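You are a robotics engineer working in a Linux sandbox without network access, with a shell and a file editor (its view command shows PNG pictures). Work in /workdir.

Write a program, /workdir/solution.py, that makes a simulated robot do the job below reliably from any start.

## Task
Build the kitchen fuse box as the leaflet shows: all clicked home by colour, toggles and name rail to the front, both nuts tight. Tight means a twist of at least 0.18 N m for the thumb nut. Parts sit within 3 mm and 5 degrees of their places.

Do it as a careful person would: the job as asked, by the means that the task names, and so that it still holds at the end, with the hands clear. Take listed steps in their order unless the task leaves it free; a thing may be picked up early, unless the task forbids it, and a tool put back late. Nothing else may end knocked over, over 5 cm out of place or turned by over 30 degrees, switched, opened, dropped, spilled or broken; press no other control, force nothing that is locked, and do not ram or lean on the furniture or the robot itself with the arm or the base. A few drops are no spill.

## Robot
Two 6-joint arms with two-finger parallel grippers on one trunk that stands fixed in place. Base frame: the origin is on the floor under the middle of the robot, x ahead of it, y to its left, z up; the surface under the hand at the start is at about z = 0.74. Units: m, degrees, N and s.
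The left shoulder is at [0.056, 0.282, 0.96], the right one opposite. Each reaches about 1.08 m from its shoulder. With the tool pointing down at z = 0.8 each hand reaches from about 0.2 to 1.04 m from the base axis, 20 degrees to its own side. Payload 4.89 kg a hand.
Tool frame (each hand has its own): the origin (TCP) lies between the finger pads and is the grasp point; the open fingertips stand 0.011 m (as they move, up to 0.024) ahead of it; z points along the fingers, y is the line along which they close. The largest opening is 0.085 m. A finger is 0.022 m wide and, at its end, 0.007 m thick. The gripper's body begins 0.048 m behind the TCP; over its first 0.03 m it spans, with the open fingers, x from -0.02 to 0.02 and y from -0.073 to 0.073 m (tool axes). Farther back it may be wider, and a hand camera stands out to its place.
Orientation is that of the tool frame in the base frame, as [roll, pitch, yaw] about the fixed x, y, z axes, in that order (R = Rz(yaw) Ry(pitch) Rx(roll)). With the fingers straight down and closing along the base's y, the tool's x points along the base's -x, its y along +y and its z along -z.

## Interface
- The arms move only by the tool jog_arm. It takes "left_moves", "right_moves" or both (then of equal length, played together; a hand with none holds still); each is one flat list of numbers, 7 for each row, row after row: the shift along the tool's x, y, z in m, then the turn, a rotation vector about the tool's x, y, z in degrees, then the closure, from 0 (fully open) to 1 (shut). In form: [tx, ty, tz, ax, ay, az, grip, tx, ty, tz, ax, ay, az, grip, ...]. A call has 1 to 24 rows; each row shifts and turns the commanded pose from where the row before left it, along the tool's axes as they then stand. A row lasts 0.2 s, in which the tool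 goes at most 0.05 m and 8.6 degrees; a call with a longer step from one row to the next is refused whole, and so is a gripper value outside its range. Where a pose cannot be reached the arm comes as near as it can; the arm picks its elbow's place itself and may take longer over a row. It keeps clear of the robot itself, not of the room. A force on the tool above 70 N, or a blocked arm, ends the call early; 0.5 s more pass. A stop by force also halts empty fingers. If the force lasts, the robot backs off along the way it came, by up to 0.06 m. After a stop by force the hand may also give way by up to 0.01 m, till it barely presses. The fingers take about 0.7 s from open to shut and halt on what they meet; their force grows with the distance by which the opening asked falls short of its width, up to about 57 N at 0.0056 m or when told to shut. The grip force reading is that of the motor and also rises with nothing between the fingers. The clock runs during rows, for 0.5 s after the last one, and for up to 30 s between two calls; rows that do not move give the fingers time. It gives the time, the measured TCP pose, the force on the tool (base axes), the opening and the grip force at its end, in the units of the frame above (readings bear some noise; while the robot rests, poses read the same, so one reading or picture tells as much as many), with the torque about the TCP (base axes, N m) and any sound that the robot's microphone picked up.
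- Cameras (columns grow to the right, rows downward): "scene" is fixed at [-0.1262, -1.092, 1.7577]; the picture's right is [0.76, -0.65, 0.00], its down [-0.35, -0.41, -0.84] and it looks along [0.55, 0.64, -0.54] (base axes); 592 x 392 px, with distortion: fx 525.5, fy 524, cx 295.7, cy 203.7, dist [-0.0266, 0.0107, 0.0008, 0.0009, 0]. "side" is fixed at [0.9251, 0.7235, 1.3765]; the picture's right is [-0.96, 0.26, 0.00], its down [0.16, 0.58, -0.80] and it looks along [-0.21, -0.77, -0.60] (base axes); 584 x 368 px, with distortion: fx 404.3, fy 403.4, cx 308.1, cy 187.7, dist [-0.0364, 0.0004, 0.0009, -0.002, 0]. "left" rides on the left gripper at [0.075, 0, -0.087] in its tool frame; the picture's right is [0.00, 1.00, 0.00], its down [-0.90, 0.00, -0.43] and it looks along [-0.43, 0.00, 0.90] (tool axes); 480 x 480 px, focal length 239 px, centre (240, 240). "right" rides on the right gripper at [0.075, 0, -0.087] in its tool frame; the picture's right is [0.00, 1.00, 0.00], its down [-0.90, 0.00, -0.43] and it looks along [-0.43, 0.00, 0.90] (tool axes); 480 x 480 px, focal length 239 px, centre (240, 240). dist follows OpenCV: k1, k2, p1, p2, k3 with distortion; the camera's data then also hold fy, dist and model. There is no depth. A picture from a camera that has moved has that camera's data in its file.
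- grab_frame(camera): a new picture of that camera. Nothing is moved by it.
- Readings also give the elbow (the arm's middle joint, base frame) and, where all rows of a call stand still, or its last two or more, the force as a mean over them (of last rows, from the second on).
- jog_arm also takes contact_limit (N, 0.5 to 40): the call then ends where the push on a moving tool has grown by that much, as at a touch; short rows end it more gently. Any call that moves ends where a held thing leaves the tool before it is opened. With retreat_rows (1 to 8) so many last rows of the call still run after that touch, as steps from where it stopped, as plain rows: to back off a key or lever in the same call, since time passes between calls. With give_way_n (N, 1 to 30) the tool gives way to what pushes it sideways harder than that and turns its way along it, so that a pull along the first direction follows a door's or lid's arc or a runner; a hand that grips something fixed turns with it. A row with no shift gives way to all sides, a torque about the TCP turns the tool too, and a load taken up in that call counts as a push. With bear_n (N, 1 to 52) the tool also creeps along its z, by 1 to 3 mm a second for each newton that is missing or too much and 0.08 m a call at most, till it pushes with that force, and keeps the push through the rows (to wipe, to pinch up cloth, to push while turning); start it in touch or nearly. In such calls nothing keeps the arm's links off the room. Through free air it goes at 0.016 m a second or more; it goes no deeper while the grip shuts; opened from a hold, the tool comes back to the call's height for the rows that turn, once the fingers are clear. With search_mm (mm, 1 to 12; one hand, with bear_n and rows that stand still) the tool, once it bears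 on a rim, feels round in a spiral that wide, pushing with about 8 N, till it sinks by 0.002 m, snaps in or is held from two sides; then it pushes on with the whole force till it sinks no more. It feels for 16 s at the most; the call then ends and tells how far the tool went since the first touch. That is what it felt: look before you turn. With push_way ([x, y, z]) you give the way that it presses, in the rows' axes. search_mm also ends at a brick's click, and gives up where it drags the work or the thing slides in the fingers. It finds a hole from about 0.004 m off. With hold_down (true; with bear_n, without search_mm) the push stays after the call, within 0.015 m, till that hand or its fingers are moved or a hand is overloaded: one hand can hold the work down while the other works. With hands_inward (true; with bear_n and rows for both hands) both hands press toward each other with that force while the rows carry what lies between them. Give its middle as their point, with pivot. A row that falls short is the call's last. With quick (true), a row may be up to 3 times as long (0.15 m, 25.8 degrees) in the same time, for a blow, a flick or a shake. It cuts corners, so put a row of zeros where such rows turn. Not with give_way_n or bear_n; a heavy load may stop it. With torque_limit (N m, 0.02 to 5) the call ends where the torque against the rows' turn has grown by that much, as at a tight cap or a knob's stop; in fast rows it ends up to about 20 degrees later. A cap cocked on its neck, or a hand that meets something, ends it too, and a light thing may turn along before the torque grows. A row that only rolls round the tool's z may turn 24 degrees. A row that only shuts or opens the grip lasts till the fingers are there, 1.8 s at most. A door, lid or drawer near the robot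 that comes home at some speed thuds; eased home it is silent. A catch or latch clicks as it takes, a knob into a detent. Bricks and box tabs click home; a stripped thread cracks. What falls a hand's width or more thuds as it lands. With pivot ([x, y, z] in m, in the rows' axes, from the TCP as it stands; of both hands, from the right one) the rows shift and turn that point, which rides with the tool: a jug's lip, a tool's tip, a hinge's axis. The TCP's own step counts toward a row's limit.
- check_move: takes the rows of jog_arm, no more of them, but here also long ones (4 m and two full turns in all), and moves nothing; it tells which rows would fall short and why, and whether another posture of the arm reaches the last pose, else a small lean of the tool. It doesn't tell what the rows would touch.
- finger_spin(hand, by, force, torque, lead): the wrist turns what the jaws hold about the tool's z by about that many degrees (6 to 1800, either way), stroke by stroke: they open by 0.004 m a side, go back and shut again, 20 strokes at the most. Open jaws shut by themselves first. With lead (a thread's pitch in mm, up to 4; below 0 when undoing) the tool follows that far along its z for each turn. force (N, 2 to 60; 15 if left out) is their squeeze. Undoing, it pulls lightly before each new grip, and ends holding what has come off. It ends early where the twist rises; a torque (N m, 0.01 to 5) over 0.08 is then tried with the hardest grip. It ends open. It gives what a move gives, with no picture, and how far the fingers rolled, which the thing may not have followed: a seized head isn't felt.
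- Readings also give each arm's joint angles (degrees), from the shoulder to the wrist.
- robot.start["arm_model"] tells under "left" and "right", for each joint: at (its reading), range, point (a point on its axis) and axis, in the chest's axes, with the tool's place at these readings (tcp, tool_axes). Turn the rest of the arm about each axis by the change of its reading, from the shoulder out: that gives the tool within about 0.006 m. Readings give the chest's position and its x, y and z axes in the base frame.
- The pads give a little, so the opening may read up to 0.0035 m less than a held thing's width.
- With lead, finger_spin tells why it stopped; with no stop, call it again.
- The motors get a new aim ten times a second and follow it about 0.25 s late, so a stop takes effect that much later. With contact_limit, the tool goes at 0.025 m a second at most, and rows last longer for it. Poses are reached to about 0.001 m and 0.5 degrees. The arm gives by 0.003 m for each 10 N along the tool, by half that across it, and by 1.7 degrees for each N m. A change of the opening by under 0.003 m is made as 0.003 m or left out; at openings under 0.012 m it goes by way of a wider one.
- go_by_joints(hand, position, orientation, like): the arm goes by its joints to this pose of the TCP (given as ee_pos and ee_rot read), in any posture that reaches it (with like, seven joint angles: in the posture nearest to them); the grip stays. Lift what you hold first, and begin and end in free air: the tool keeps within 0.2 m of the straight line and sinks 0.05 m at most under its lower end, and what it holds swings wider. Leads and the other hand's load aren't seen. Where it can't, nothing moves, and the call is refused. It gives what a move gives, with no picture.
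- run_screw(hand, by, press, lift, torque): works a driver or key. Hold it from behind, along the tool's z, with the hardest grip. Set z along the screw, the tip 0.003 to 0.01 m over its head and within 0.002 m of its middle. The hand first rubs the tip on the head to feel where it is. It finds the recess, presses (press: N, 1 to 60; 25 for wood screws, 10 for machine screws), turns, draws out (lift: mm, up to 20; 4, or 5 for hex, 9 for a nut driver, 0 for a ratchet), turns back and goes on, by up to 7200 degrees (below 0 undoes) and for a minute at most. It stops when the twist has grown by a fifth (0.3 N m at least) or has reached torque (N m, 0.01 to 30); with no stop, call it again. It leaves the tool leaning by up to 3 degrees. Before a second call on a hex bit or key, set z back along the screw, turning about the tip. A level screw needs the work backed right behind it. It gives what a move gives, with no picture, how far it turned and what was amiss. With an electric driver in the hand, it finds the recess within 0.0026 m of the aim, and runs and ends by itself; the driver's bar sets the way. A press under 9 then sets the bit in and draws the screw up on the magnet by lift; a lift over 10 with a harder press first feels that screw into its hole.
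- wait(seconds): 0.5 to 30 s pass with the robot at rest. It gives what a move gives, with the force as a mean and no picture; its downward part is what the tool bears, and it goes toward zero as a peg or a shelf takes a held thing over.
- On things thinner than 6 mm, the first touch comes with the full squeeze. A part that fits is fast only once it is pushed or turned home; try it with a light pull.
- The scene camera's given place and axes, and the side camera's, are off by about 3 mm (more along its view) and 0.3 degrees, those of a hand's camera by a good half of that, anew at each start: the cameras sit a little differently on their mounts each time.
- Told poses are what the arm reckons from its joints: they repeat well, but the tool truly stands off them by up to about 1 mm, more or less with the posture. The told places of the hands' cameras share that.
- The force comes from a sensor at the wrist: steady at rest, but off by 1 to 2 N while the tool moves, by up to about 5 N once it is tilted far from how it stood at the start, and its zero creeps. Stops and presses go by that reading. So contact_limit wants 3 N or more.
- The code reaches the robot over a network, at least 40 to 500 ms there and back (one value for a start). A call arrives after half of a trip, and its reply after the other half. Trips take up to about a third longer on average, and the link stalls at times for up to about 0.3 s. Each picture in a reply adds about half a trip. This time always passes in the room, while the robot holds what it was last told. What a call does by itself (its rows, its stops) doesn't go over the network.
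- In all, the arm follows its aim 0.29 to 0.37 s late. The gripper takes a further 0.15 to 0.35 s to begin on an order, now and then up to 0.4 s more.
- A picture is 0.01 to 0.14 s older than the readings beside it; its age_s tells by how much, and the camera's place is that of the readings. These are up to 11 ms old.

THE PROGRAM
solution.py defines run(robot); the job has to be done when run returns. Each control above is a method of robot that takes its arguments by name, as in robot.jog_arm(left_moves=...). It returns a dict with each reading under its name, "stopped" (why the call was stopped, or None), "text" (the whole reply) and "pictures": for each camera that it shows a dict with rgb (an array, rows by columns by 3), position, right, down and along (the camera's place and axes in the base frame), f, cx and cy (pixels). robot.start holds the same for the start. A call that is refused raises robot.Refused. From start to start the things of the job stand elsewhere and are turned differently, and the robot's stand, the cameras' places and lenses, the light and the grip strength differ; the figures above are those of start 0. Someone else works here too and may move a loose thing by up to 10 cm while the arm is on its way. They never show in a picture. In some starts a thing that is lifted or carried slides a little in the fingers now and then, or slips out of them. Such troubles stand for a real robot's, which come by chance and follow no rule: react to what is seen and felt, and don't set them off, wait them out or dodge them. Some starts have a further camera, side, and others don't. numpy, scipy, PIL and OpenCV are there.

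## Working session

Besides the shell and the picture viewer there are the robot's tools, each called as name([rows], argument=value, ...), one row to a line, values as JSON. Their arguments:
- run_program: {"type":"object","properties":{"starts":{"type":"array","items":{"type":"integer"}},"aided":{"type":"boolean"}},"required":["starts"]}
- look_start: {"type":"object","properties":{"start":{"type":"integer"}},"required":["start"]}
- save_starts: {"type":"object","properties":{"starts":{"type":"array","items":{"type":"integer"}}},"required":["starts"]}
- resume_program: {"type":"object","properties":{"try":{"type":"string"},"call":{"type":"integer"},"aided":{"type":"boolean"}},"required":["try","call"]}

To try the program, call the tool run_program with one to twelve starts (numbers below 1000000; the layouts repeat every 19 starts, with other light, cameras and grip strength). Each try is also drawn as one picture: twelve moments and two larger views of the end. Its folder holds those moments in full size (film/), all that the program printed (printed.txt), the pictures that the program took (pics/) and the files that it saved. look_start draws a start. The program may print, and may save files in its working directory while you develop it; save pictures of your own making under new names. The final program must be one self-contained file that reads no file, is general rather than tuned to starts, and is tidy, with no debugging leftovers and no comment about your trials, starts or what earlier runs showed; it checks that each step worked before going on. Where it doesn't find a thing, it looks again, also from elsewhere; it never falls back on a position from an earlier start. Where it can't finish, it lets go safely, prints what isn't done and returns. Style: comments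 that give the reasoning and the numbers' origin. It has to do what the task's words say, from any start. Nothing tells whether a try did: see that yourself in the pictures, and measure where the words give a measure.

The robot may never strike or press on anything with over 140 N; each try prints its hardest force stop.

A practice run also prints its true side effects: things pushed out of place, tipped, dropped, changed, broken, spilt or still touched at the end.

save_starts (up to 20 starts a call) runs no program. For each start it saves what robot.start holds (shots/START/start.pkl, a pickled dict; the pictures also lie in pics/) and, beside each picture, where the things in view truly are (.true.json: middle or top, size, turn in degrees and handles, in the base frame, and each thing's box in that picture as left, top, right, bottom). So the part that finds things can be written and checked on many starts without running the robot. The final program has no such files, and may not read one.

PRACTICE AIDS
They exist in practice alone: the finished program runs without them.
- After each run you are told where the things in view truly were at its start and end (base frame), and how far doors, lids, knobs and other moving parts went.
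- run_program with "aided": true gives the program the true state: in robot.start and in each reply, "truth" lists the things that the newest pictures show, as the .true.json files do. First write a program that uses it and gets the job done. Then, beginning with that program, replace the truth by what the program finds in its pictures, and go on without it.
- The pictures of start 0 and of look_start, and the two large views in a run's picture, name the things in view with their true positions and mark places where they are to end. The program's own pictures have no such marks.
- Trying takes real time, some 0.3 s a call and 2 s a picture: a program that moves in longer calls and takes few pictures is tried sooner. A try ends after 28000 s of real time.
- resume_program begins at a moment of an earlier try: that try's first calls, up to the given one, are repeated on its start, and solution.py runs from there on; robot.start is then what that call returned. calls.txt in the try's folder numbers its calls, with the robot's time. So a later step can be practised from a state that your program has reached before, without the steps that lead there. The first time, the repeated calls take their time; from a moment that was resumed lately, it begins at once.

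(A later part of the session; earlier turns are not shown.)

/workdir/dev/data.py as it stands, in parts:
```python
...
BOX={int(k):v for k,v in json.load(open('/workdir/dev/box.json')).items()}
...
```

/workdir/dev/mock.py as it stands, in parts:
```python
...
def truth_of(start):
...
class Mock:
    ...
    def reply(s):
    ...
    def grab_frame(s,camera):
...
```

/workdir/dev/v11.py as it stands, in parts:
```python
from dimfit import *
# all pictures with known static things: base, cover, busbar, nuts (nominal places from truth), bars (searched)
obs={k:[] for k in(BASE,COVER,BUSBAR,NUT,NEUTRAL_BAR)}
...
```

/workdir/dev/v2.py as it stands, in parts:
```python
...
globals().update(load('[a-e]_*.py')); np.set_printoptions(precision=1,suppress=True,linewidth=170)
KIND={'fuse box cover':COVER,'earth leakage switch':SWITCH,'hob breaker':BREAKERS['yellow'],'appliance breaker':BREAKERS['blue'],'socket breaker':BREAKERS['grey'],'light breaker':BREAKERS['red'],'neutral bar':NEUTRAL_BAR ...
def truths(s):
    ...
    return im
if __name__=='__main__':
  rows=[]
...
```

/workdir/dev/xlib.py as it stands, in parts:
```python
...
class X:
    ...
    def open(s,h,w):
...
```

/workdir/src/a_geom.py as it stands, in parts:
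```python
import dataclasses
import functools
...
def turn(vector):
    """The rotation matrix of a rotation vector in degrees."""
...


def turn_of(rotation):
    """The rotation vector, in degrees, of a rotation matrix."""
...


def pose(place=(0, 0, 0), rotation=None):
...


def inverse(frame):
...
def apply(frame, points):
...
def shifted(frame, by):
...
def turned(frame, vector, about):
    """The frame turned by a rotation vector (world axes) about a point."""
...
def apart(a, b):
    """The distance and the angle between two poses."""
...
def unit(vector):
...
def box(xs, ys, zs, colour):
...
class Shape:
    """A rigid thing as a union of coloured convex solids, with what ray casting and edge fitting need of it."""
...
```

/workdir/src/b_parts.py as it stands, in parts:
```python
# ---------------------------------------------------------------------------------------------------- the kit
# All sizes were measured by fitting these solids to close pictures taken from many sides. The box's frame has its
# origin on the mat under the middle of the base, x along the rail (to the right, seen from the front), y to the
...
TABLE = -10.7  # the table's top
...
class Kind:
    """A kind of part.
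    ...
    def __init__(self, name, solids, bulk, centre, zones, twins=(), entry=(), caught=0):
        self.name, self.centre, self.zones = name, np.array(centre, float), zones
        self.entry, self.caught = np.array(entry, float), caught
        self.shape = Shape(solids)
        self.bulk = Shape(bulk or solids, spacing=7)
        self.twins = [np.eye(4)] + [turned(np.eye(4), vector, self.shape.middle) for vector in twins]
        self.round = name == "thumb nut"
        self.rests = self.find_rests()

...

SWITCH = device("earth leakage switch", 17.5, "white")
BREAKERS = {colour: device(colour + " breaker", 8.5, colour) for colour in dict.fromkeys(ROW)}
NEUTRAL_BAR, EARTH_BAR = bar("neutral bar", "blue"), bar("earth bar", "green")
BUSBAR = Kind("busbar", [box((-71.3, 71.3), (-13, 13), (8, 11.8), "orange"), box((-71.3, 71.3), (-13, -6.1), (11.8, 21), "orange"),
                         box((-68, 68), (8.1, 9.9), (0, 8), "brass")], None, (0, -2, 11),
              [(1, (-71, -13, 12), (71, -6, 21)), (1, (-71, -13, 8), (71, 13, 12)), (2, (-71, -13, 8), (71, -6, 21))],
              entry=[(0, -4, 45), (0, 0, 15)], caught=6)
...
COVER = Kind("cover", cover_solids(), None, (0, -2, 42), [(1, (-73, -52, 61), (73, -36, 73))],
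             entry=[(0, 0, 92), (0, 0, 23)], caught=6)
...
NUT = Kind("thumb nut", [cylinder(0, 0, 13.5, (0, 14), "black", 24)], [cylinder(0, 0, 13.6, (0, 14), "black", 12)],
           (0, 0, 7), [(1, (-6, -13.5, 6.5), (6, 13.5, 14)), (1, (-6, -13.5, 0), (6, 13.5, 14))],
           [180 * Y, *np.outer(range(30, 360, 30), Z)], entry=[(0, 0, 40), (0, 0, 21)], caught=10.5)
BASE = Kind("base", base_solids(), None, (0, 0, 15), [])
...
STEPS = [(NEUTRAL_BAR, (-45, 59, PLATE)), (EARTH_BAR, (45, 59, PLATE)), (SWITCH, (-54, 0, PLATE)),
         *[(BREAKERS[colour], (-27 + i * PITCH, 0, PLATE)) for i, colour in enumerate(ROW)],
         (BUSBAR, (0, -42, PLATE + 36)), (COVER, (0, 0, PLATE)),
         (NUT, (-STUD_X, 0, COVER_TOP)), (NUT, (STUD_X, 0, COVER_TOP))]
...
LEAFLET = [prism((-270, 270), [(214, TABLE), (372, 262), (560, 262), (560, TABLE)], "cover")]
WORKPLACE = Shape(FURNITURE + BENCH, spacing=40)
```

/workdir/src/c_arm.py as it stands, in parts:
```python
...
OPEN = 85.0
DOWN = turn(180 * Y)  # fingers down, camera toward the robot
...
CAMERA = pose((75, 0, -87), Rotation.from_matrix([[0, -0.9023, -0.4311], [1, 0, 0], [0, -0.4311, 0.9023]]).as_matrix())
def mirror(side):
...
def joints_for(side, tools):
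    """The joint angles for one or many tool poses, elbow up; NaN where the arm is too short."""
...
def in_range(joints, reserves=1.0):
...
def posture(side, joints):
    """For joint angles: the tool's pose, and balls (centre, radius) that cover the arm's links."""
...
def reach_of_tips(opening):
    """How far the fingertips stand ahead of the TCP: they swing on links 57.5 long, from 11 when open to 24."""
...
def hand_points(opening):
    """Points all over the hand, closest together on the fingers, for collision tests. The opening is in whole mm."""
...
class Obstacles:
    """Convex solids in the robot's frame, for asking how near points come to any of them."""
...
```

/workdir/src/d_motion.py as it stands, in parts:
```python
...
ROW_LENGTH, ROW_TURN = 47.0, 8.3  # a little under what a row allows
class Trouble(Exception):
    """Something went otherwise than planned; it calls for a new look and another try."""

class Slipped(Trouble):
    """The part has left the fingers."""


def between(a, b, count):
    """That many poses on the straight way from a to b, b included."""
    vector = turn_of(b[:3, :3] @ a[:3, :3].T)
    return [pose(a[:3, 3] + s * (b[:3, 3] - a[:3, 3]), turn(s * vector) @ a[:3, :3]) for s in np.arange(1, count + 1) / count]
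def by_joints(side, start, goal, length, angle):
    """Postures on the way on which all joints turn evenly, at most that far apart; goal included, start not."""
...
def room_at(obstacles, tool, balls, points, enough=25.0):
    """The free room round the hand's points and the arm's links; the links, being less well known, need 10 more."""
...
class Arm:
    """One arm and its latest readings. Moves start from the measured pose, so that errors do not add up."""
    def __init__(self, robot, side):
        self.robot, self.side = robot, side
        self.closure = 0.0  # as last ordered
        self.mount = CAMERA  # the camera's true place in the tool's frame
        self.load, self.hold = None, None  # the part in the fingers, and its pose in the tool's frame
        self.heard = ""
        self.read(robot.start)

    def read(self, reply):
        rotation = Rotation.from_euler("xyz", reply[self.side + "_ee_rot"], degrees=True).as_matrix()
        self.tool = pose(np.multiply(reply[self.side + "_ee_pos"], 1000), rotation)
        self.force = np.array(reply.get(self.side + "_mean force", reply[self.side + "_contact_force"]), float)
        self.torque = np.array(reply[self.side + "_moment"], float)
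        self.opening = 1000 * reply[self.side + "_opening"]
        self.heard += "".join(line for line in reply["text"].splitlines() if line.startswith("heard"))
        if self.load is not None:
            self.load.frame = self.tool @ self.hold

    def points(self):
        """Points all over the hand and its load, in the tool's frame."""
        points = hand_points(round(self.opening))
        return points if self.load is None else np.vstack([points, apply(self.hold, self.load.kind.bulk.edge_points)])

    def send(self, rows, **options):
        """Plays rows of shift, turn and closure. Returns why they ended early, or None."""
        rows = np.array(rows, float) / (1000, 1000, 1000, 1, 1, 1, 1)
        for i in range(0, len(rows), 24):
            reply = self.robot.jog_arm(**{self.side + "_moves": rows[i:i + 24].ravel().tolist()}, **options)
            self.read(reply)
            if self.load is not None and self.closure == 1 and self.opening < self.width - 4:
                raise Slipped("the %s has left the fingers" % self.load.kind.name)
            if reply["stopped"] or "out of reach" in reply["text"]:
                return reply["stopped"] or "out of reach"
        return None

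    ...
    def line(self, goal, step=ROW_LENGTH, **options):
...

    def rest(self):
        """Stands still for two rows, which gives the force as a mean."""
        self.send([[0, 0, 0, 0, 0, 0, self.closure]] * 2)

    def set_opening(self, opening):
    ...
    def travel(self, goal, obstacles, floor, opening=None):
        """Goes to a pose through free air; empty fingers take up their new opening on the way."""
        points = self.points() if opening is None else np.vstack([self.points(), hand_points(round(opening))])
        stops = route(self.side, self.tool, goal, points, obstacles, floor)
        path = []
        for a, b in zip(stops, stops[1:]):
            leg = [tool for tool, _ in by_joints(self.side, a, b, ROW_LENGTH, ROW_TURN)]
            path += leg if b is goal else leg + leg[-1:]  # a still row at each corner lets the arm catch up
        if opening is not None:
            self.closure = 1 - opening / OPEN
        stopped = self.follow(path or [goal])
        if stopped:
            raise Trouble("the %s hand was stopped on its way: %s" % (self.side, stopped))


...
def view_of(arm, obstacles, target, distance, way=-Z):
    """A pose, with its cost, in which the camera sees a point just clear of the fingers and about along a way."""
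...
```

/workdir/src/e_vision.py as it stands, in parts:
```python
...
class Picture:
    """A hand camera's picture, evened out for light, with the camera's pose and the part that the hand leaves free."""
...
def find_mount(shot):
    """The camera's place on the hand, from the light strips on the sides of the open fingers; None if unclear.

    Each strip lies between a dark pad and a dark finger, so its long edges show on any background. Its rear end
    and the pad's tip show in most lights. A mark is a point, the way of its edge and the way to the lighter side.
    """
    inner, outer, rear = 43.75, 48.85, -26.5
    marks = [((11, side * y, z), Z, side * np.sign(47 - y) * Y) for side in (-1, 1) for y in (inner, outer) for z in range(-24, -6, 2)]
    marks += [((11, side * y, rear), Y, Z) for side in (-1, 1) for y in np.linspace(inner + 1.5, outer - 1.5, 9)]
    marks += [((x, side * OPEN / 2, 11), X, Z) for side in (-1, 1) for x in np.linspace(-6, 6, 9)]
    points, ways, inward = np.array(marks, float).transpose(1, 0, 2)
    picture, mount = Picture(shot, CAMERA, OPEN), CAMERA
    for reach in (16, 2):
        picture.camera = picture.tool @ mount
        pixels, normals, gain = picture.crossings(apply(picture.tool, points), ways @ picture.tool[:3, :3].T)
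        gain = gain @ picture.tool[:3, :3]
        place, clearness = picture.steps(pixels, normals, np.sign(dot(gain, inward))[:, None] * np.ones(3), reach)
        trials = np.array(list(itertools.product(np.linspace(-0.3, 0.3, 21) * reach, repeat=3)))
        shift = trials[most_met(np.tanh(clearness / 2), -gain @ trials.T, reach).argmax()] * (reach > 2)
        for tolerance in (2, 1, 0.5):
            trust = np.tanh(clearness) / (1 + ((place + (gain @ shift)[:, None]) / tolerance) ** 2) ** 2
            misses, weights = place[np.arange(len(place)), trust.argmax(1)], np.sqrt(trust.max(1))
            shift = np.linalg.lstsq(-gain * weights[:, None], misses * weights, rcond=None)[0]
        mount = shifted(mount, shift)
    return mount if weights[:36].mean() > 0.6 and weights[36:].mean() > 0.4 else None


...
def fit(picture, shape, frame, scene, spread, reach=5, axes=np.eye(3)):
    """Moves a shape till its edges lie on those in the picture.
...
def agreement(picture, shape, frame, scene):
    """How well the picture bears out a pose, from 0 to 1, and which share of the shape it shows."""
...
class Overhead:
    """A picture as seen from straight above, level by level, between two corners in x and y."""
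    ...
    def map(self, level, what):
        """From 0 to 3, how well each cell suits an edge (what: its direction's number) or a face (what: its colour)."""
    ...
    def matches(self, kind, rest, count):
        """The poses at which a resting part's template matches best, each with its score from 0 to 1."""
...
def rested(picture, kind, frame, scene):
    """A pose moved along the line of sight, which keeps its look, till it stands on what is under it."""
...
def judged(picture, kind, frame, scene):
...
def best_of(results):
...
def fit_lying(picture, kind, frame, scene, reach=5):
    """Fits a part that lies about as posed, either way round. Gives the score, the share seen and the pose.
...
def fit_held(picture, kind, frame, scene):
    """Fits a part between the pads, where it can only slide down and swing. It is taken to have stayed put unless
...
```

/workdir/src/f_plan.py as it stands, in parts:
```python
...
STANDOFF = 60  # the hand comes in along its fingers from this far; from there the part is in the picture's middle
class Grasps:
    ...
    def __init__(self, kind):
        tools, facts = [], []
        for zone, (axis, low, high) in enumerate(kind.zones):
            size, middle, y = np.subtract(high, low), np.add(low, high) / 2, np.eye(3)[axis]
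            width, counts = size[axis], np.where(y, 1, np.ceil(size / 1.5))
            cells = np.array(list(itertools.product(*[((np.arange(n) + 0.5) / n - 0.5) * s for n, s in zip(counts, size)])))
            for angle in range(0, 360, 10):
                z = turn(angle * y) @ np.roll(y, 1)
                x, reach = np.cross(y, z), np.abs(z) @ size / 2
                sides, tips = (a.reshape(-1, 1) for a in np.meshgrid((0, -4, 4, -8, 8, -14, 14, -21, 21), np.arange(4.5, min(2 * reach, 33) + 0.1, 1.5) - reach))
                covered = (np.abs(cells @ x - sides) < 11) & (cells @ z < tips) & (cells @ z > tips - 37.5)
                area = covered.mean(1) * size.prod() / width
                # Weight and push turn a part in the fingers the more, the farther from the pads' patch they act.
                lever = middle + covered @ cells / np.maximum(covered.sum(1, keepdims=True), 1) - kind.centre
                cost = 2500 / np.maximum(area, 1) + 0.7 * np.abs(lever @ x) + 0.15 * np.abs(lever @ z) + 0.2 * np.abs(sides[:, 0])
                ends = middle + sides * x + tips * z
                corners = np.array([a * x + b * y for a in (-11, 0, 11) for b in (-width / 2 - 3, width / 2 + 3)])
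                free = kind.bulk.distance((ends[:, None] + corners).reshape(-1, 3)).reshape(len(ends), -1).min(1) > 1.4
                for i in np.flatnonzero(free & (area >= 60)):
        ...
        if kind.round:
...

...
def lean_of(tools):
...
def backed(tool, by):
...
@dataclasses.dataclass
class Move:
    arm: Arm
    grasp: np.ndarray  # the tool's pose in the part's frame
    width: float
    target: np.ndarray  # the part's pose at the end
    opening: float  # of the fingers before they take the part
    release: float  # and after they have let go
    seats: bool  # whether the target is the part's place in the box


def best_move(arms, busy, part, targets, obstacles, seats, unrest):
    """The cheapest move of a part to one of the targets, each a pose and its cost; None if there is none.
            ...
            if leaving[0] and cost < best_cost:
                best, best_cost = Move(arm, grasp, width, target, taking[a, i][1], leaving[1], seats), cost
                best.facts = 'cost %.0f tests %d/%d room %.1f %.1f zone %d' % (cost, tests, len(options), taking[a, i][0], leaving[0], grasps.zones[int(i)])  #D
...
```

```bash
cd /workdir; python - <<'E'
s=open('src/f_plan.py').read()
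s=s.replace('''                sides, tips = (a.reshape(-1, 1) for a in np.meshgrid((0, -4, 4, -8, 8, -14, 14, -21, 21), np.arange(4.5, min(2 * reach, 33) + 0.1, 1.5) - reach))
''','''                depths = np.arange(3, min(2 * reach, 33) + 0.1, 1.5)
                sides, tips = (a.reshape(-1, 1) for a in np.meshgrid((0, -4, 4, -8, 8, -14, 14, -21, 21), depths - reach))
''')
s=s.replace('''    seats: bool  # whether the target is the part's place in the box
''','''    seats: bool  # whether the target is the part's place in the box
    cost: float
''').replace('''class Move:
    arm: Arm
''','''class Move:
    arm: Arm
    part: "Part"
''').replace('Move(arm, grasp, width, target, taking[a, i][1], leaving[1], seats), cost','Move(arm, part, grasp, width, target, taking[a, i][1], leaving[1], seats, cost), cost')
open('src/f_plan.py','w').write(s)

s=open('src/b_parts.py').read()
s=s.replace("self.name, self.centre, self.zones = name, np.array(centre, float), zones","self.name, self.solids, self.centre, self.zones = name, solids, np.array(centre, float), zones")
open('src/b_parts.py','w').write(s)

s=open('src/d_motion.py').read()
s=s.replace('''        self.load, self.hold = None, None  # the part in the fingers, and its pose in the tool's frame
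''','''        self.load, self.hold, self.width = None, None, 0  # the part in the fingers, its pose in the tool's frame, its width
''')
s=s.replace('''        self.tool = pose(np.multiply(reply[self.side + "_ee_pos"], 1000), rotation)
''','''        self.locate(pose(np.multiply(reply[self.side + "_ee_pos"], 1000), rotation))
''')
s=s.replace('''if line.startswith("heard"))
        if self.load is not None:
            self.load.frame = self.tool @ self.hold
''','''if line.startswith("heard"))

    def locate(self, tool):
        self.tool = tool
        if self.load is not None:
            self.load.frame = tool @ self.hold
''')
s=s.replace('''            if self.load is not None and self.closure == 1 and self.opening < self.width - 4:
''','''            if self.load is not None and self.opening < self.width - 4:
''')
s=s.replace('''    def rest(self):
        """Stands still for two rows, which gives the force as a mean."""
        self.send([[0, 0, 0, 0, 0, 0, self.closure]] * 2)
''','''    def shift(self, by, step=6, **options):
        """Moves the commanded pose, which under load runs ahead of the measured one."""
        count = int(np.linalg.norm(by) / step) + 1
        return self.send([[*(self.tool[:3, :3].T @ by / count), 0, 0, 0, self.closure]] * count, **options)

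    def rest(self, **options):
        """Stands still for two rows, which gives the force as a mean."""
        return self.send([[0, 0, 0, 0, 0, 0, self.closure]] * 2, **options)
''')
s=s.replace('''        path = []
        for a, b in zip(stops, stops[1:]):
            leg = [tool for tool, _ in by_joints(self.side, a, b, ROW_LENGTH, ROW_TURN)]
            path += leg if b is goal else leg + leg[-1:]  # a still row at each corner lets the arm catch up
''','''        path = []
        for a, b in zip(stops, stops[1:]):
            leg = [tool for tool, _ in by_joints(self.side, a, b, ROW_LENGTH, ROW_TURN)]
            path += leg + leg[-1:]  # a still row at each corner lets the arm catch up
''')
open('src/d_motion.py','w').write(s)
E
sed -i 's/^import dataclasses/import collections\nimport dataclasses/' src/a_geom.py
cat > src/g_world.py <<'E'


# ---------------------------------------------------------------------------------------------------- what lies where

MAT = 740 - TABLE  # the top of the wiring board, from the table's height as the task gives it
SEEN, SURE = 0.45, 0.62  # scores from which a part counts as found, and as needing no better explanation
# Till the box is found, the hands stay above everything; while a part is missing, above the tallest part.
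EVERYTHING = Shape([box((250, 1500), (-900, 900), (0, MAT + 210), "table")], spacing=500)
ANY_PART = Shape([box((-410, 410), (-390, 215), (TABLE, 85), "table")], spacing=500)
BEHIND = Shape(LEAFLET, spacing=200)


class Part:
    def __init__(self, kind, frame, score):
        self.kind, self.frame, self.score = kind, frame, score


def clash(a, b):
    """Whether two parts would take up the same room."""
    def reaches_into(one, other):
        core = 0.6 * one.kind.bulk.edge_points + 0.4 * one.kind.centre
        return other.kind.bulk.distance(apply(inverse(other.frame) @ one.frame, core)).min() < -1

    near = np.linalg.norm(apply(a.frame, a.kind.shape.middle) - apply(b.frame, b.kind.shape.middle)) < a.kind.shape.radius + b.kind.shape.radius
    return near and (reaches_into(a, b) or reaches_into(b, a))


def level(frame):
    """The level pose on the mat that has the same place and heading."""
    return pose((*frame[:2, 3], MAT), turn(np.degrees(np.arctan2(frame[1, 0], frame[0, 0])) * Z))


class World:
    """What the pictures have told so far: the workplace, the box as far as it is built, and the loose parts."""

    def __init__(self):
        self.site = None  # the pose of the furniture, which is that of the box when first seen
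        self.box = Part(BASE, None, 0)
        self.parts = []
        self.needed = collections.Counter(kind for kind, _ in STEPS)
        self.last_seen = None  # where a part went missing

    def missing(self, score=SEEN):
        return self.needed - collections.Counter(part.kind for part in self.parts if part.score >= score)

    def lose(self, part):
        self.parts.remove(part)
        self.last_seen = apply(part.frame, part.kind.centre)

    def build_in(self, part, place):
        """From now on the part belongs to the box, and helps to tell where that is."""
        solids = self.box.kind.solids + [(apply(place, corners), colour) for corners, colour in part.kind.solids]
        self.box.kind = Kind("box", solids, None, BASE.centre, [])
        self.parts.remove(part)
        self.needed[part.kind] -= 1

    def scene(self, *without):
        return [(WORKPLACE, self.site)] + [(p.kind.shape, p.frame) for p in [self.box] + self.parts if p not in without]

    def obstacles(self, without=None, unknown=False):
        if self.site is None:
            return Obstacles([(EVERYTHING, np.eye(4))])
        fixed = [WORKPLACE, BEHIND] + [ANY_PART] * unknown
        return Obstacles([(shape, self.site) for shape in fixed] + [(p.kind.bulk, p.frame) for p in [self.box] + self.parts if p is not without])

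    def find_box(self, picture):
        """Searches the whole picture for the box."""
        overhead, kind = Overhead(picture, (250, -550), (1250, 550), MAT), self.box.kind
        score, share, frame = best_of(fit_lying(picture, kind, frame, [(WORKPLACE, frame if self.site is None else self.site)])
                                      for _, frame in overhead.matches(kind, 0, 3))
        log('find_box %.2f %.2f' % (score, share), frame[:3, 3])  #D
        if score > SEEN and share > 0.6:
            self.box.frame, self.box.score = level(frame), score

    def follow_box(self, picture):
        """Corrects the box's pose by a picture that shows a part of it. It is loose and may have been nudged."""
        shape, scene = self.box.kind.shape, self.scene(self.box)
        start = level(self.box.frame)
        score, share, frame = judged(picture, self.box.kind, fit(picture, shape, start, scene, (2.5, 2.5, 0.7, 0.15, 0.15, 1), 5), scene)
        if score < 0.5:
            wider = fit(picture, shape, fit(picture, shape, start, scene, (8, 8, 0.5, 0.1, 0.1, 4), 16), scene, (3, 3, 0.7, 0.15, 0.15, 2), 5)
            other = judged(picture, self.box.kind, wider, scene)
            if other[0] > score + 0.12:
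                score, share, frame = other
        log('   box %.2f %.2f' % (score, share), (inverse(self.site) @ frame)[:3, 3], turn_of(inverse(self.site) @ frame))  #D
        if score < 0.25:
            self.box.score = 0
            raise Trouble("the box is not where it was")
        self.box.frame = frame

    def review(self, picture, chosen):
        """Corrects the pose of the chosen part, and looks anew for any part that is not where it was."""
        for part in list(self.parts):
            scene = self.scene(part)
            if np.linalg.norm(part.frame[:3, 3] - chosen.frame[:3, 3]) < 130:
                score, share, frame = judged(picture, part.kind, part.frame, scene)
                if part is chosen or (share > 0.7 and score < 0.3):
                    score, share, frame = fit_lying(picture, part.kind, part.frame, scene, 7)
                    log('   review', part.kind.name, '%.2f %.2f' % (score, share), (frame - part.frame)[:3, 3], turn_of(frame @ inverse(part.frame)))  #D
                    if score < (0.38 if part is chosen else 0.3):
                        self.lose(part)
                    else:
                        part.frame, part.score = frame, max(score, part.score)
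        if self.missing():
            self.search(picture)

    def search(self, picture, thorough=False):
        """Looks for the parts that are missing or in doubt; thoroughly, also in every way that they may have fallen."""
        doubtful = [part for part in self.parts if part.score < SURE]
        scene, wanted = self.scene(*doubtful), self.missing(SURE)
        self.parts = [part for part in self.parts if part not in doubtful]
        corners, found = apply(self.site, [(-450, -430, 0), (450, 300, 0)]), []
        for floor in (0, 28, 70) if thorough else (0,):
            overhead = Overhead(picture, corners.min(0), corners.max(0), MAT + floor)
            for kind in wanted:
                for rest, lying in enumerate(kind.rests):
                    # Left to themselves, parts stand upright or lie on their steadiest side.
                    if not thorough and rest > {SWITCH: 2, NEUTRAL_BAR: 1, EARTH_BAR: 1}.get(kind, 0):
                        break
                    for match, frame in overhead.matches(kind, rest, self.needed[kind] + 2):
                        if match > 0.55:
                            found.append((match, Part(kind, frame, 0)))
        tries = collections.Counter()
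        for _, part in sorted(found, key=lambda item: -item[0]):
            part.frame = rested(picture, part.kind, part.frame, scene)
            if tries[part.kind] < (12 if thorough else 5) and not any(clash(part, other) for other in self.parts):
                tries[part.kind] += 1
                part.score, share, part.frame = fit_lying(picture, part.kind, part.frame, scene)
                part.score *= min(1, 0.3 + share) * (share > 0.5)
        # The best explanations come first, and each of the others has to hold with those in the scene.
        for part in sorted(doubtful + [part for _, part in found], key=lambda part: -part.score):
            if part.score >= SEEN and self.missing()[part.kind] and not any(clash(part, other) for other in [self.box] + self.parts):
                if part in doubtful or min(agreement(picture, part.kind.shape, part.frame, self.scene())) > 0.42:
                    self.parts.append(part)
                    if part not in doubtful: log('   found', part.kind.name, '%.2f' % part.score, apply(inverse(self.site) @ part.frame, part.kind.shape.middle), 'up', part.frame[2, :3])  #D
E
cat > src/h_job.py <<'E'


# ---------------------------------------------------------------------------------------------------- the job

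PARK = np.array((430, -620, 1090))  # for the right hand: beside the table, out of the other arm's way
SET_DOWN = [(x, -225, TABLE) for x in (0, -150, 150)]  # the bare table in front of the board, in the box's frame
# Where to look for parts, in the box's frame: the first four views cover the board, the rest also the table.
LOOKOUTS = [(270, -10), (60, 110), (0, -130), (-250, -10), (-270, 110), (270, 110), (-200, -250), (200, -250), (0, 0)]


class Job:
    def __init__(self, robot):
        self.robot, self.world = robot, World()
        self.arms = [Arm(robot, side) for side in ("left", "right")]
        self.arm = self.arms[0]  # the one at work; the other is parked
        self.done = 0  # how many of the steps

    # ------------------------------------------------------------ getting about and looking

    def travel(self, goal, opening=None):
        load = self.arm.load
        self.arm.travel(goal, self.world.obstacles(load, load is None and bool(self.world.missing())), MAT, opening)

    def park(self):
        self.travel(pose(PARK * mirror(self.arm.side), DOWN), OPEN)

    def use(self, arm):
        if arm is not self.arm:
            self.park()
            self.arm = arm

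    def picture(self, shot=None):
        """A picture of the working hand's camera. Its first clear one with open fingers tells where that sits."""
        arm = self.arm
        shot = shot or self.robot.grab_frame(camera=arm.side)["pictures"][arm.side]
        if arm.mount is CAMERA and arm.opening > OPEN - 1:
            arm.mount = find_mount(shot)
        picture = Picture(shot, arm.mount, arm.opening)
        arm.locate(picture.tool)
        note(self, picture)  #D
        return picture

    def look_at(self, target, distance, way=-Z):
        """A picture of a point from about that far and along about that way; None if no hand can get there."""
        obstacles = self.world.obstacles(unknown=True)
        views = [(*view_of(arm, obstacles, np.array(target, float), distance, way), arm) for arm in self.arms]
        _, tool, arm = min(views, key=lambda view: view[0] + (0 if view[2] is self.arm else 90))
        if tool is None:
            return None
        self.use(arm)
        self.travel(tool, OPEN)
        return self.picture()

    def find_box(self):
        world = self.world
        targets = [(690, 0), (820, 0), (560, 0), (700, 220), (700, -220)]
        for x, y in targets if world.site is None else [world.box.frame[:2, 3]] + targets:
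            picture = self.look_at((x, y, MAT), 480 if world.site is None else 380)
            if picture is not None:
                world.find_box(picture)
            if world.box.score:
                if world.site is None:
                    world.site = world.box.frame
                return
        raise GiveUp("the box cannot be found")

    def find_parts(self):
        """Looks from one place after another till every part that is still needed is known."""
        world = self.world
        views = [(apply(world.site, (x, y, 0)), 300, -Z, False) for x, y in LOOKOUTS[:4]] if world.last_seen is None else []
        slants = [unit((x, y, -2.2)) for x, y in ((1, 0), (0, 1), (0, -1))]
        if world.last_seen is not None:
            views += [((*world.last_seen[:2], MAT + 20), 290, way, True) for way in [-Z] + slants[1:]]
        views += [(apply(world.site, (x, y, 0)), 280, way, True) for way in (-Z, slants[0]) for x, y in LOOKOUTS]
        for target, distance, way, thorough in views:
            if not world.missing(SEEN if thorough else SURE):
                if thorough:
                    break
                continue
            picture = self.look_at(target, distance, way)
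            if picture is not None:
                world.search(picture)
                if thorough and world.missing():
                    world.search(picture, True)
        if world.missing():
            raise GiveUp("the %s cannot be found" % next(iter(world.missing())).name)

    # ------------------------------------------------------------ moving a part

    def plan(self, kind, place, unrest):
        """The next move for a step: straight to the place if a grasp allows it, else to a better start."""
        world = self.world

        def cheapest(targets, seats):
            moves = [best_move(self.arms, self.arm, part, targets(part), world.obstacles(part), seats, unrest)
                     for part in world.parts if part.kind is kind]
            return min((move for move in moves if move), key=lambda move: move.cost, default=None)

        def set_down(part, rests):
            """Poses on the bare table; the farther a rest is from upright, the more moves it will take yet."""
            others = [p.frame[:2, 3] for p in world.parts if p is not part]
            spots = [s for s in apply(world.site, SET_DOWN) if all(np.linalg.norm(s[:2] - other) > 120 for other in others)]
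            return [(pose(spot, turn(yaw * Z)) @ rest, 0.04 * np.linalg.norm(spot - part.frame[:3, 3]) + 60 * (1 - rest[2, 2]))
                    for spot in spots for yaw in range(0, 360, 30) for rest in rests]

        lying = kind.rests[kind is BUSBAR:]  # the busbar stands upright only in its rest
        move = (cheapest(lambda part: [(world.box.frame @ place @ twin, 0) for twin in kind.twins if twin[2, 2] > 0], True)
                or cheapest(lambda part: set_down(part, lying[:1]), False) or cheapest(lambda part: set_down(part, lying), False))
        if move is None:
            raise GiveUp("no hand can get at the %s" % kind.name)
        log(' plan', kind.name, move.arm.side, 'seat' if move.seats else 'put', move.facts, 'lean %.0f %.0f' % (lean_of(move.part.frame @ move.grasp), lean_of(move.target @ move.grasp)), 'w', move.width, move.opening, move.release, 'tip', apply(move.grasp, reach_of_tips(move.width) * Z))  #D
        return move

    def feel_way(self, goal, what):
        """Goes straight to a pose, slowly and ready to stop at a touch. One stop may be the sensor's noise."""
        for _ in range(2):
            if not self.arm.line(goal, contact_limit=6) or apart(self.arm.tool, goal)[0] < 3:
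                return
            log('   touch', apart(self.arm.tool, goal)[0], self.arm.force)  #D
        raise Trouble("something is in the way " + what)

    def pick(self, move):
        self.use(move.arm)
        arm, part, planned = self.arm, move.part, move.part.frame
        self.travel(backed(planned @ move.grasp, STANDOFF), move.opening)
        self.world.review(self.picture(), part)
        distance, angle = apart(planned, part.frame)
        if part not in self.world.parts or distance > 6 or angle > 7:
            raise Trouble("the %s is not as it was seen" % part.kind.name)
        goal = part.frame @ move.grasp
        if distance > 1.5 or angle > 2:
            arm.line(backed(goal, STANDOFF - 15))
        self.feel_way(goal, "of the fingers")
        log('   at', arm.tool[:3, :3].T @ (arm.tool - goal)[:3, 3])  #D
        arm.set_opening(0)
        log('   shut', arm.opening, arm.force)  #D
        if not move.width - 3.8 < arm.opening < move.width + 2.5:
            raise Trouble("the fingers have missed the %s" % part.kind.name)
        # Shutting has centred the part between the pads and set it square to them.
        hold = inverse(arm.tool) @ part.frame
        pads, across = apply(inverse(move.grasp), (0, 0, 0)), hold[:3, :3] @ move.grasp[:3, 1]
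        hold = turned(hold, np.degrees(np.cross(across, Y)), 15 * Z)
        arm.load, arm.width = part, move.width
        arm.hold = shifted(hold, -apply(hold, move.grasp[:3, 3])[1] * Y)
        self.origin = part.frame
        self.picture()  #D
        if arm.line(shifted(arm.tool, 35 * Z), step=12):
            raise Trouble("the %s cannot be lifted" % part.kind.name)

    def check_hold(self, picture):
        """Corrects the load's pose in the fingers. Returns whether it has slid."""
        arm, part = self.arm, self.arm.load
        score, _, frame = fit_held(picture, part.kind, part.frame, self.world.scene(part))
        distance, angle = apart(part.frame, frame)
        arm.hold, part.frame = inverse(arm.tool) @ frame, frame
        if score < 0.2:
            raise Trouble("the %s does not sit in the fingers as it did" % part.kind.name)
        return distance > 2.5 or angle > 4

    def let_go(self, opening):
        self.arm.load = None
        self.arm.set_opening(opening)
        self.arm.line(backed(self.arm.tool, STANDOFF), step=21)

    def put(self, target, opening):
        """Sets the load down on the table or the board."""
        arm, part = self.arm, self.arm.load
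        self.travel(shifted(target, 30 * Z) @ inverse(arm.hold))
        with contextlib.suppress(Trouble):
            if self.check_hold(self.picture()):
                self.travel(shifted(target, 30 * Z) @ inverse(arm.hold))
        for _ in range(2):
            arm.line(shifted(target, -6 * Z) @ inverse(arm.hold), contact_limit=4)
            if part.frame[2, 3] < target[2, 3] + 3:
                break
        log('   put', (part.frame - target)[:3, 3], arm.force)  #D
        self.let_go(opening)
        part.frame = pose((*part.frame[:2, 3], target[2, 3]), target[:3, :3])

    def press(self, forces, unloaded):
        """Pushes straight down, harder step by step till a click is heard, and takes the push off again.

        The arm gives by 0.53 mm a newton along the tool; across it, 0.2 mm a newton keep side forces small.
        """
        arm, start, ordered = self.arm, self.arm.tool, np.zeros(3)
        for force in forces:
            if arm.clicked():
                break
            lack, along = force * Z - (arm.force - unloaded), arm.tool[:3, 2]
            step = -0.2 * lack - 0.33 * along * (along @ lack)
            if arm.shift(step):
                raise Trouble("the push was stopped")
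            ordered += step
            log('   press', force, arm.force - unloaded, (arm.tool - start)[:3, 3], arm.heard)  #D
        arm.shift((arm.tool - start)[:3, 3] - ordered, step=9)
        log('   eased', arm.force - unloaded, (arm.tool - start)[:3, 3])  #D

    def seat(self, move, place):
        """Brings the load into its place, with a look at both of them before each stretch of the way."""
        arm, world, part, kind = self.arm, self.world, move.part, move.part.kind
        spot = inverse(self.planned_box) @ move.target

        def tool_at(offset):
            return world.box.frame @ shifted(spot, offset) @ inverse(arm.hold)

        def gap():
            return (inverse(world.box.frame) @ part.frame)[2, 3] - spot[2, 3]

        def aim(offset):
            picture = self.picture()
            world.follow_box(picture)
            if self.check_hold(picture):
                joints = joints_for(arm.side, tool_at(0))
                if not in_range(joints, 0.5) or room_at(world.obstacles(part), *posture(arm.side, joints), hand_points(round(arm.opening))) < 0.5:
                    raise Trouble("the %s has slid too far in the fingers" % kind.name)
                self.feel_way(tool_at(offset), "of the " + kind.name)

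        self.travel(tool_at(kind.entry[0]))
        aim(kind.entry[0])
        for offset in kind.entry[1:]:
            self.feel_way(tool_at(offset), "of the " + kind.name)
        hover = kind.entry[-1]
        for nudge in ((0, 0, 0), (0, 0, 0), (1, 1, 0), (-1, -1, 0)):
            aim(hover)
            for _ in range(2):
                if np.linalg.norm((tool_at(hover + nudge) - arm.tool)[:2, 3]) > 0.4:
                    arm.line(tool_at(hover + nudge))
                    log('   off', (inverse(world.box.frame) @ part.frame - spot)[:3, 3])  #D
            arm.rest()
            unloaded, arm.heard = arm.force, ""
            arm.line(tool_at(np.add(nudge, -4 * Z)), contact_limit=4)
            log('   contact', (inverse(world.box.frame) @ part.frame - spot)[:3, 3], arm.force - unloaded)  #D
            if gap() > kind.caught:
                why = arm.rest(bear_n=9, search_mm=3, push_way=(-arm.tool[2, :3]).tolist())
                log('   searched', (inverse(world.box.frame) @ part.frame - spot)[:3, 3], why)  #D
            if gap() < kind.caught and self.make_fast(kind, gap, unloaded):
                break
            if arm.line(tool_at(hover), contact_limit=12):
                raise Trouble("the %s is jammed" % kind.name)
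        else:
            raise Trouble("the %s does not go into its place" % kind.name)
        if kind is NUT:
            self.screw_down(gap)
        self.let_go(move.release)
        self.picture()  #D
        if kind is COVER:
            place = self.check_cover(part, place)
        world.build_in(part, place)

    def make_fast(self, kind, gap, unloaded):
        """Pushes a part home that is caught in its place. Returns whether that has worked."""
        arm = self.arm
        if kind is NUT:
            return True
        if kind is COVER:  # it has no catch and only has to sit on the plate
            self.press((6, 12), unloaded)
            return gap() < 2.5
        self.press((14, 26, 37, 47, 56, 58), unloaded)  # the task gives 5 to 45 N for such fits
        # Unheard, it counts as home only if it withstands a light pull.
        return arm.clicked() or (gap() < 1.5 and bool(arm.shift(6 * Z, contact_limit=3.5)) and gap() < 2)

    def check_cover(self, part, place):
        """The cover's true pose on the box, as its holes leave it some play."""
        world, picture = self.world, self.picture()
        world.follow_box(picture)
        score, _, part.frame = fit_lying(picture, COVER, world.box.frame @ place, world.scene(part))
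        found = inverse(world.box.frame) @ part.frame
        log('   cover %.2f' % score, (found - place)[:3, 3], turn_of(found))  #D
        distance, angle = apart(found, place)
        if distance > 4 or angle > 3:
            raise Trouble("the cover does not sit right")
        return shifted(place, (found - place)[:3, 3] * (1, 1, 0))

    def screw_down(self, gap):
        arm, nut = self.arm, self.arm.load
        sense = np.sign(joints_for(arm.side, arm.tool @ pose(rotation=turn(Z)))[5] - joints_for(arm.side, arm.tool)[5])
        axis, height, arm.load = apply(nut.frame, NUT.centre), gap(), None
        loose = 1 - 36 / OPEN
        arm.set_opening(36)
        upright = turned(arm.tool, np.degrees(np.cross(arm.tool[:3, 2], -Z)), axis)
        arm.line(pose((*axis[:2], nut.frame[2, 3] + 7 + reach_of_tips(27)), upright[:3, :3]))
        log('   nut', height, arm.tool[:3, 3] - axis)  #D
        turned_by = 0
        for stroke in range(14):
            back = -168 - sense * joints_for(arm.side, arm.tool)[5]
            count = int(-back / 23.9) + 1
            arm.send([[0, 0, 0, 0, 0, 0, loose]] + [[0, 0, 0, 0, 0, back / count, loose]] * count + [[0, 0, 0, 0, 0, 0, 1]])
            arm.closure = 1
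            log('   regrip', arm.opening, arm.force, arm.torque, arm.tool[:3, 3] - axis)  #D
            before = joints_for(arm.side, arm.tool)[5]
            rate = 23.9 if turned_by < 6 * 360 else 7
            stopped = arm.send([[0, 0, rate / 360, 0, 0, rate, 1]] * int(335 / rate), torque_limit=0.1)
            turned_by += sense * (joints_for(arm.side, arm.tool)[5] - before)
            log('   stroke', turned_by, stopped, arm.force, arm.torque, arm.tool[:3, 3] - axis, arm.heard)  #D
            self.picture()  #D
            if stopped:
                for i in range(25):
                    arm.send([[0, 0, 0, 0, 0, 2, 1]])
                    log('   tighten', joints_for(arm.side, arm.tool)[5], arm.torque, arm.heard)  #D
                    if arm.torque[2] > 0.3 or abs(joints_for(arm.side, arm.tool)[5]) > 172:
                        break
                if arm.torque[2] > 0.3:
                    return
        raise Trouble("the nut does not get tight")

    # ------------------------------------------------------------ the steps

    def recover(self, trouble):
        """Leaves the hand empty and clear of things after a try that has failed."""
        arm, part = self.arm, self.arm.load
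        if isinstance(trouble, Slipped):
            arm.load = None
            self.world.lose(part)
            arm.line(shifted(arm.tool, 40 * Z), step=20)
        elif part is not None:
            try:
                self.put(self.origin, arm.width + 8)
            except Trouble as further:
                if isinstance(further, Slipped):
                    return self.recover(further)
                raise GiveUp("the %s cannot be put down: %s" % (part.kind.name, further)) from None
        else:
            self.let_go(min(OPEN, arm.opening + 8)) if arm.closure == 1 else arm.line(backed(arm.tool, 30), step=15)

    def build(self):
        for arm in self.arms:
            self.arm = arm
            self.picture(self.robot.start["pictures"][arm.side])
            if arm is self.arms[0]:
                self.park()
        for kind, place in STEPS:
            failures = 0
            log('STEP', kind.name)  #D
            for _ in range(14):
                try:
                    if not self.world.box.score:
                        self.find_box()
                    if self.world.missing():
                        self.find_parts()
                    self.planned_box = self.world.box.frame
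                    move = self.plan(kind, pose(place), 6 * failures)
                    self.pick(move)
                    if move.seats:
                        self.seat(move, pose(place))
                        break
                    self.put(move.target, move.release)
                except Trouble as trouble:
                    print("Trying again:", trouble)
                    log('TROUBLE', trouble)  #D
                    failures += 1
                    self.recover(trouble)
            else:
                raise GiveUp("the %s could not be fitted" % kind.name)
            self.done += 1
        self.park()


def run(robot):
    job = Job(robot)
    try:
        job.build()
        print("The fuse box is built.")
    except GiveUp as reason:
        print("Not done: %s. Still to fit: %s." % (reason, ", ".join(kind.name for kind, _ in STEPS[job.done:])))
E
python - <<'E'
s=open('/workdir/src/d_motion.py').read()
s=s.replace('''class Slipped(Trouble):
    """The part has left the fingers."""
''','''class Slipped(Trouble):
    """The part has left the fingers."""


class GiveUp(Exception):
    """The job cannot be finished."""
''')
s=s.replace('''    def points(self):''','''    def clicked(self):
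        return "snap" in self.heard or "click" in self.heard

    def points(self):''')
open('/workdir/src/d_motion.py','w').write(s)
s=open('/workdir/src/e_vision.py').read()
s=s.replace("from the light strips on the sides of the open fingers; None if unclear.","from the light strips on the sides of the open fingers; the nominal one if unclear.").replace("> 0.4 else None","> 0.4 else CAMERA")
open('/workdir/src/e_vision.py','w').write(s)
E
sed -i 's/^import dataclasses/import contextlib\nimport dataclasses/' src/a_geom.py
cat > dev/wrap.py <<'E'


# ---- dev logging
import time as _time, traceback as _tb
np.set_printoptions(precision=2, suppress=True, linewidth=200)
_S = dict(t=0, calls=0, truth=None, pics=2, out=None)
def log(*a):
    if _S['out'] is None: _S['out'] = open('log.txt', 'w')
    print('%6.1f c%d' % (_S['t'], _S['calls']), *[round(float(x), 2) if isinstance(x, (float, np.floating)) else x for x in a], file=_S['out'], flush=True)
_NAMES = {'cover': 'fuse box cover', 'yellow breaker': 'hob breaker', 'blue breaker': 'appliance breaker', 'grey breaker': 'socket breaker', 'red breaker': 'light breaker', 'busbar': 'comb busbar'}
def note(job, picture):
    import pickle
    arm = job.arm; w = job.world
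    st = dict(side=arm.side, mount=arm.mount, opening=arm.opening, site=w.site, box=w.box.frame, done=job.done, load=arm.load and arm.load.kind.name, hold=arm.hold,
              parts=[(p.kind.name, p.frame) for p in w.parts], truth=_S['truth'], t=_S['t'], pic=_S['pics'], tool=picture.tool)
    with open('notes.pkl', 'ab') as f: pickle.dump(st, f)
    msg = ''
    if arm.load is not None and _S['truth']:
        k = arm.load.kind; mid = apply(arm.load.frame, k.shape.middle)
        c = [t for t in _S['truth'] if t['name'] == _NAMES.get(k.name, k.name)]
        if c:
            t = min(c, key=lambda t: np.linalg.norm(np.array(t['centre']) * 1000 - mid))
            msg = ('true-est', arm.tool[:3, :3].T @ (np.array(t['centre']) * 1000 - mid), 'tilt', t['tilt'])
    log('  pic', _S['pics'], arm.side, *msg)
class _Spy:
    def __init__(s, r): s.r = r; s.start = r.start; s.Refused = r.Refused
    def __getattr__(s, n):
        def f(**k):
            r = getattr(s.r, n)(**k); _S['calls'] += 1
            if 't' in r: _S['t'] = r['t']
            if n == 'grab_frame': _S['truth'] = r.get('truth'); _S['pics'] += 1
            if r.get('stopped') and 'changed by as much' not in r['stopped']: log('  STOP', r['stopped'])
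            if 'heard' in r.get('text', '') and 'snap' not in r['text']: log('  HEARD', [l for l in r['text'].splitlines() if 'heard' in l])
            return r
        return f
_run = run
def run(robot):
    try: _run(_Spy(robot))
    except Exception: log(_tb.format_exc()); print(_tb.format_exc()[-500:])
    log('END cpu', _time.process_time())
E
cat > dev/p1.py <<'E'
# planner over all layouts, kinematic only
from v2 import *
g=load('[a-h]_*.py'); globals().update(g)
g['log']=lambda *a: print(*a) if V else None
from mock import Mock
KIND={'fuse box cover':COVER,'earth leakage switch':SWITCH,'hob breaker':BREAKERS['yellow'],'appliance breaker':BREAKERS['blue'],'socket breaker':BREAKERS['grey'],'light breaker':BREAKERS['red'],'neutral bar':NEUTRAL_BAR,'earth bar':EARTH_BAR,'comb busbar':BUSBAR,'thumb nut':NUT}
V=len(sys.argv)>2
def setup(L,flip):
    m=Mock(L); job=Job(m); w=job.world; w.site=w.box.frame=pose((*BOX[L],MAT),turn(-90*Z)); w.box.score=1; seen=[]
    for t in truth_of(L):
        if t['name'] not in KIND: continue
        k=KIND[t['name']]; c=np.array(t['centre'])*1000
        if any(np.linalg.norm(c-s)<5 for s in seen): continue
        seen.append(c)
        if t['tilt']<30: f=pose(rotation=turn(t['yaw']*Z))
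        else:
            r=k.rests[1]; long=r[:3,1] if k is SWITCH else r[:3,0]
            f=pose(rotation=turn((t['yaw']+(90 if k is SWITCH else 0)+180*flip-np.degrees(np.arctan2(long[1],long[0])))*Z)@r[:3,:3])
        f=shifted(f,c-apply(f,k.shape.middle)); low=apply(f,k.shape.corners)[:,2].min()
        if k is not BUSBAR: f=shifted(f,((MAT if low>745 else MAT+TABLE)-low)*Z)
        w.parts.append(Part(k,f,1))
    return m,job
if __name__=='__main__':
 for L in map(int,sys.argv[1].split(',')):
  for flip in(0,1):
    m,job=setup(L,flip); w=job.world; out=[]; t0=time.time()
    job.park(); job.arm=job.arms[1]
    try:
      for kind,place in STEPS:
        o=''
        for n in range(4):
            mv=job.plan(kind,pose(place),0); job.use(mv.arm); arm=job.arm; part=mv.part
            o+=f"{arm.side[0].upper()}{lean_of(part.frame@mv.grasp):.0f}/{lean_of(mv.target@mv.grasp):.0f}({mv.cost:.0f})"
            job.travel(backed(part.frame@mv.grasp,STANDOFF),mv.opening); arm.line(part.frame@mv.grasp); arm.set_opening(mv.width); arm.load,arm.hold,arm.width=part,inverse(mv.grasp),mv.width
            arm.line(shifted(arm.tool,35*Z)); job.travel(shifted(mv.target,mv.target[:3,:3]@kind.entry[0]*0+w.site[:3,:3]@kind.entry[0] if mv.seats else 30*Z)@mv.grasp); arm.line(mv.target@mv.grasp); job.let_go(mv.release); part.frame=mv.target
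            if mv.seats: w.build_in(part,pose(place)); break
        else: o+='FAIL'
        out.append(o)
    except Exception as e: out.append('EXC '+repr(e))
    print(L,flip,'t=%.0f cpu=%.0f'%(m.t,time.time()-t0),' '.join(out),flush=True)
E
cd dev; export OMP_NUM_THREADS=1 OPENBLAS_NUM_THREADS=1; timeout 500 python p1.py 0 v
```

```text
(no output)
```

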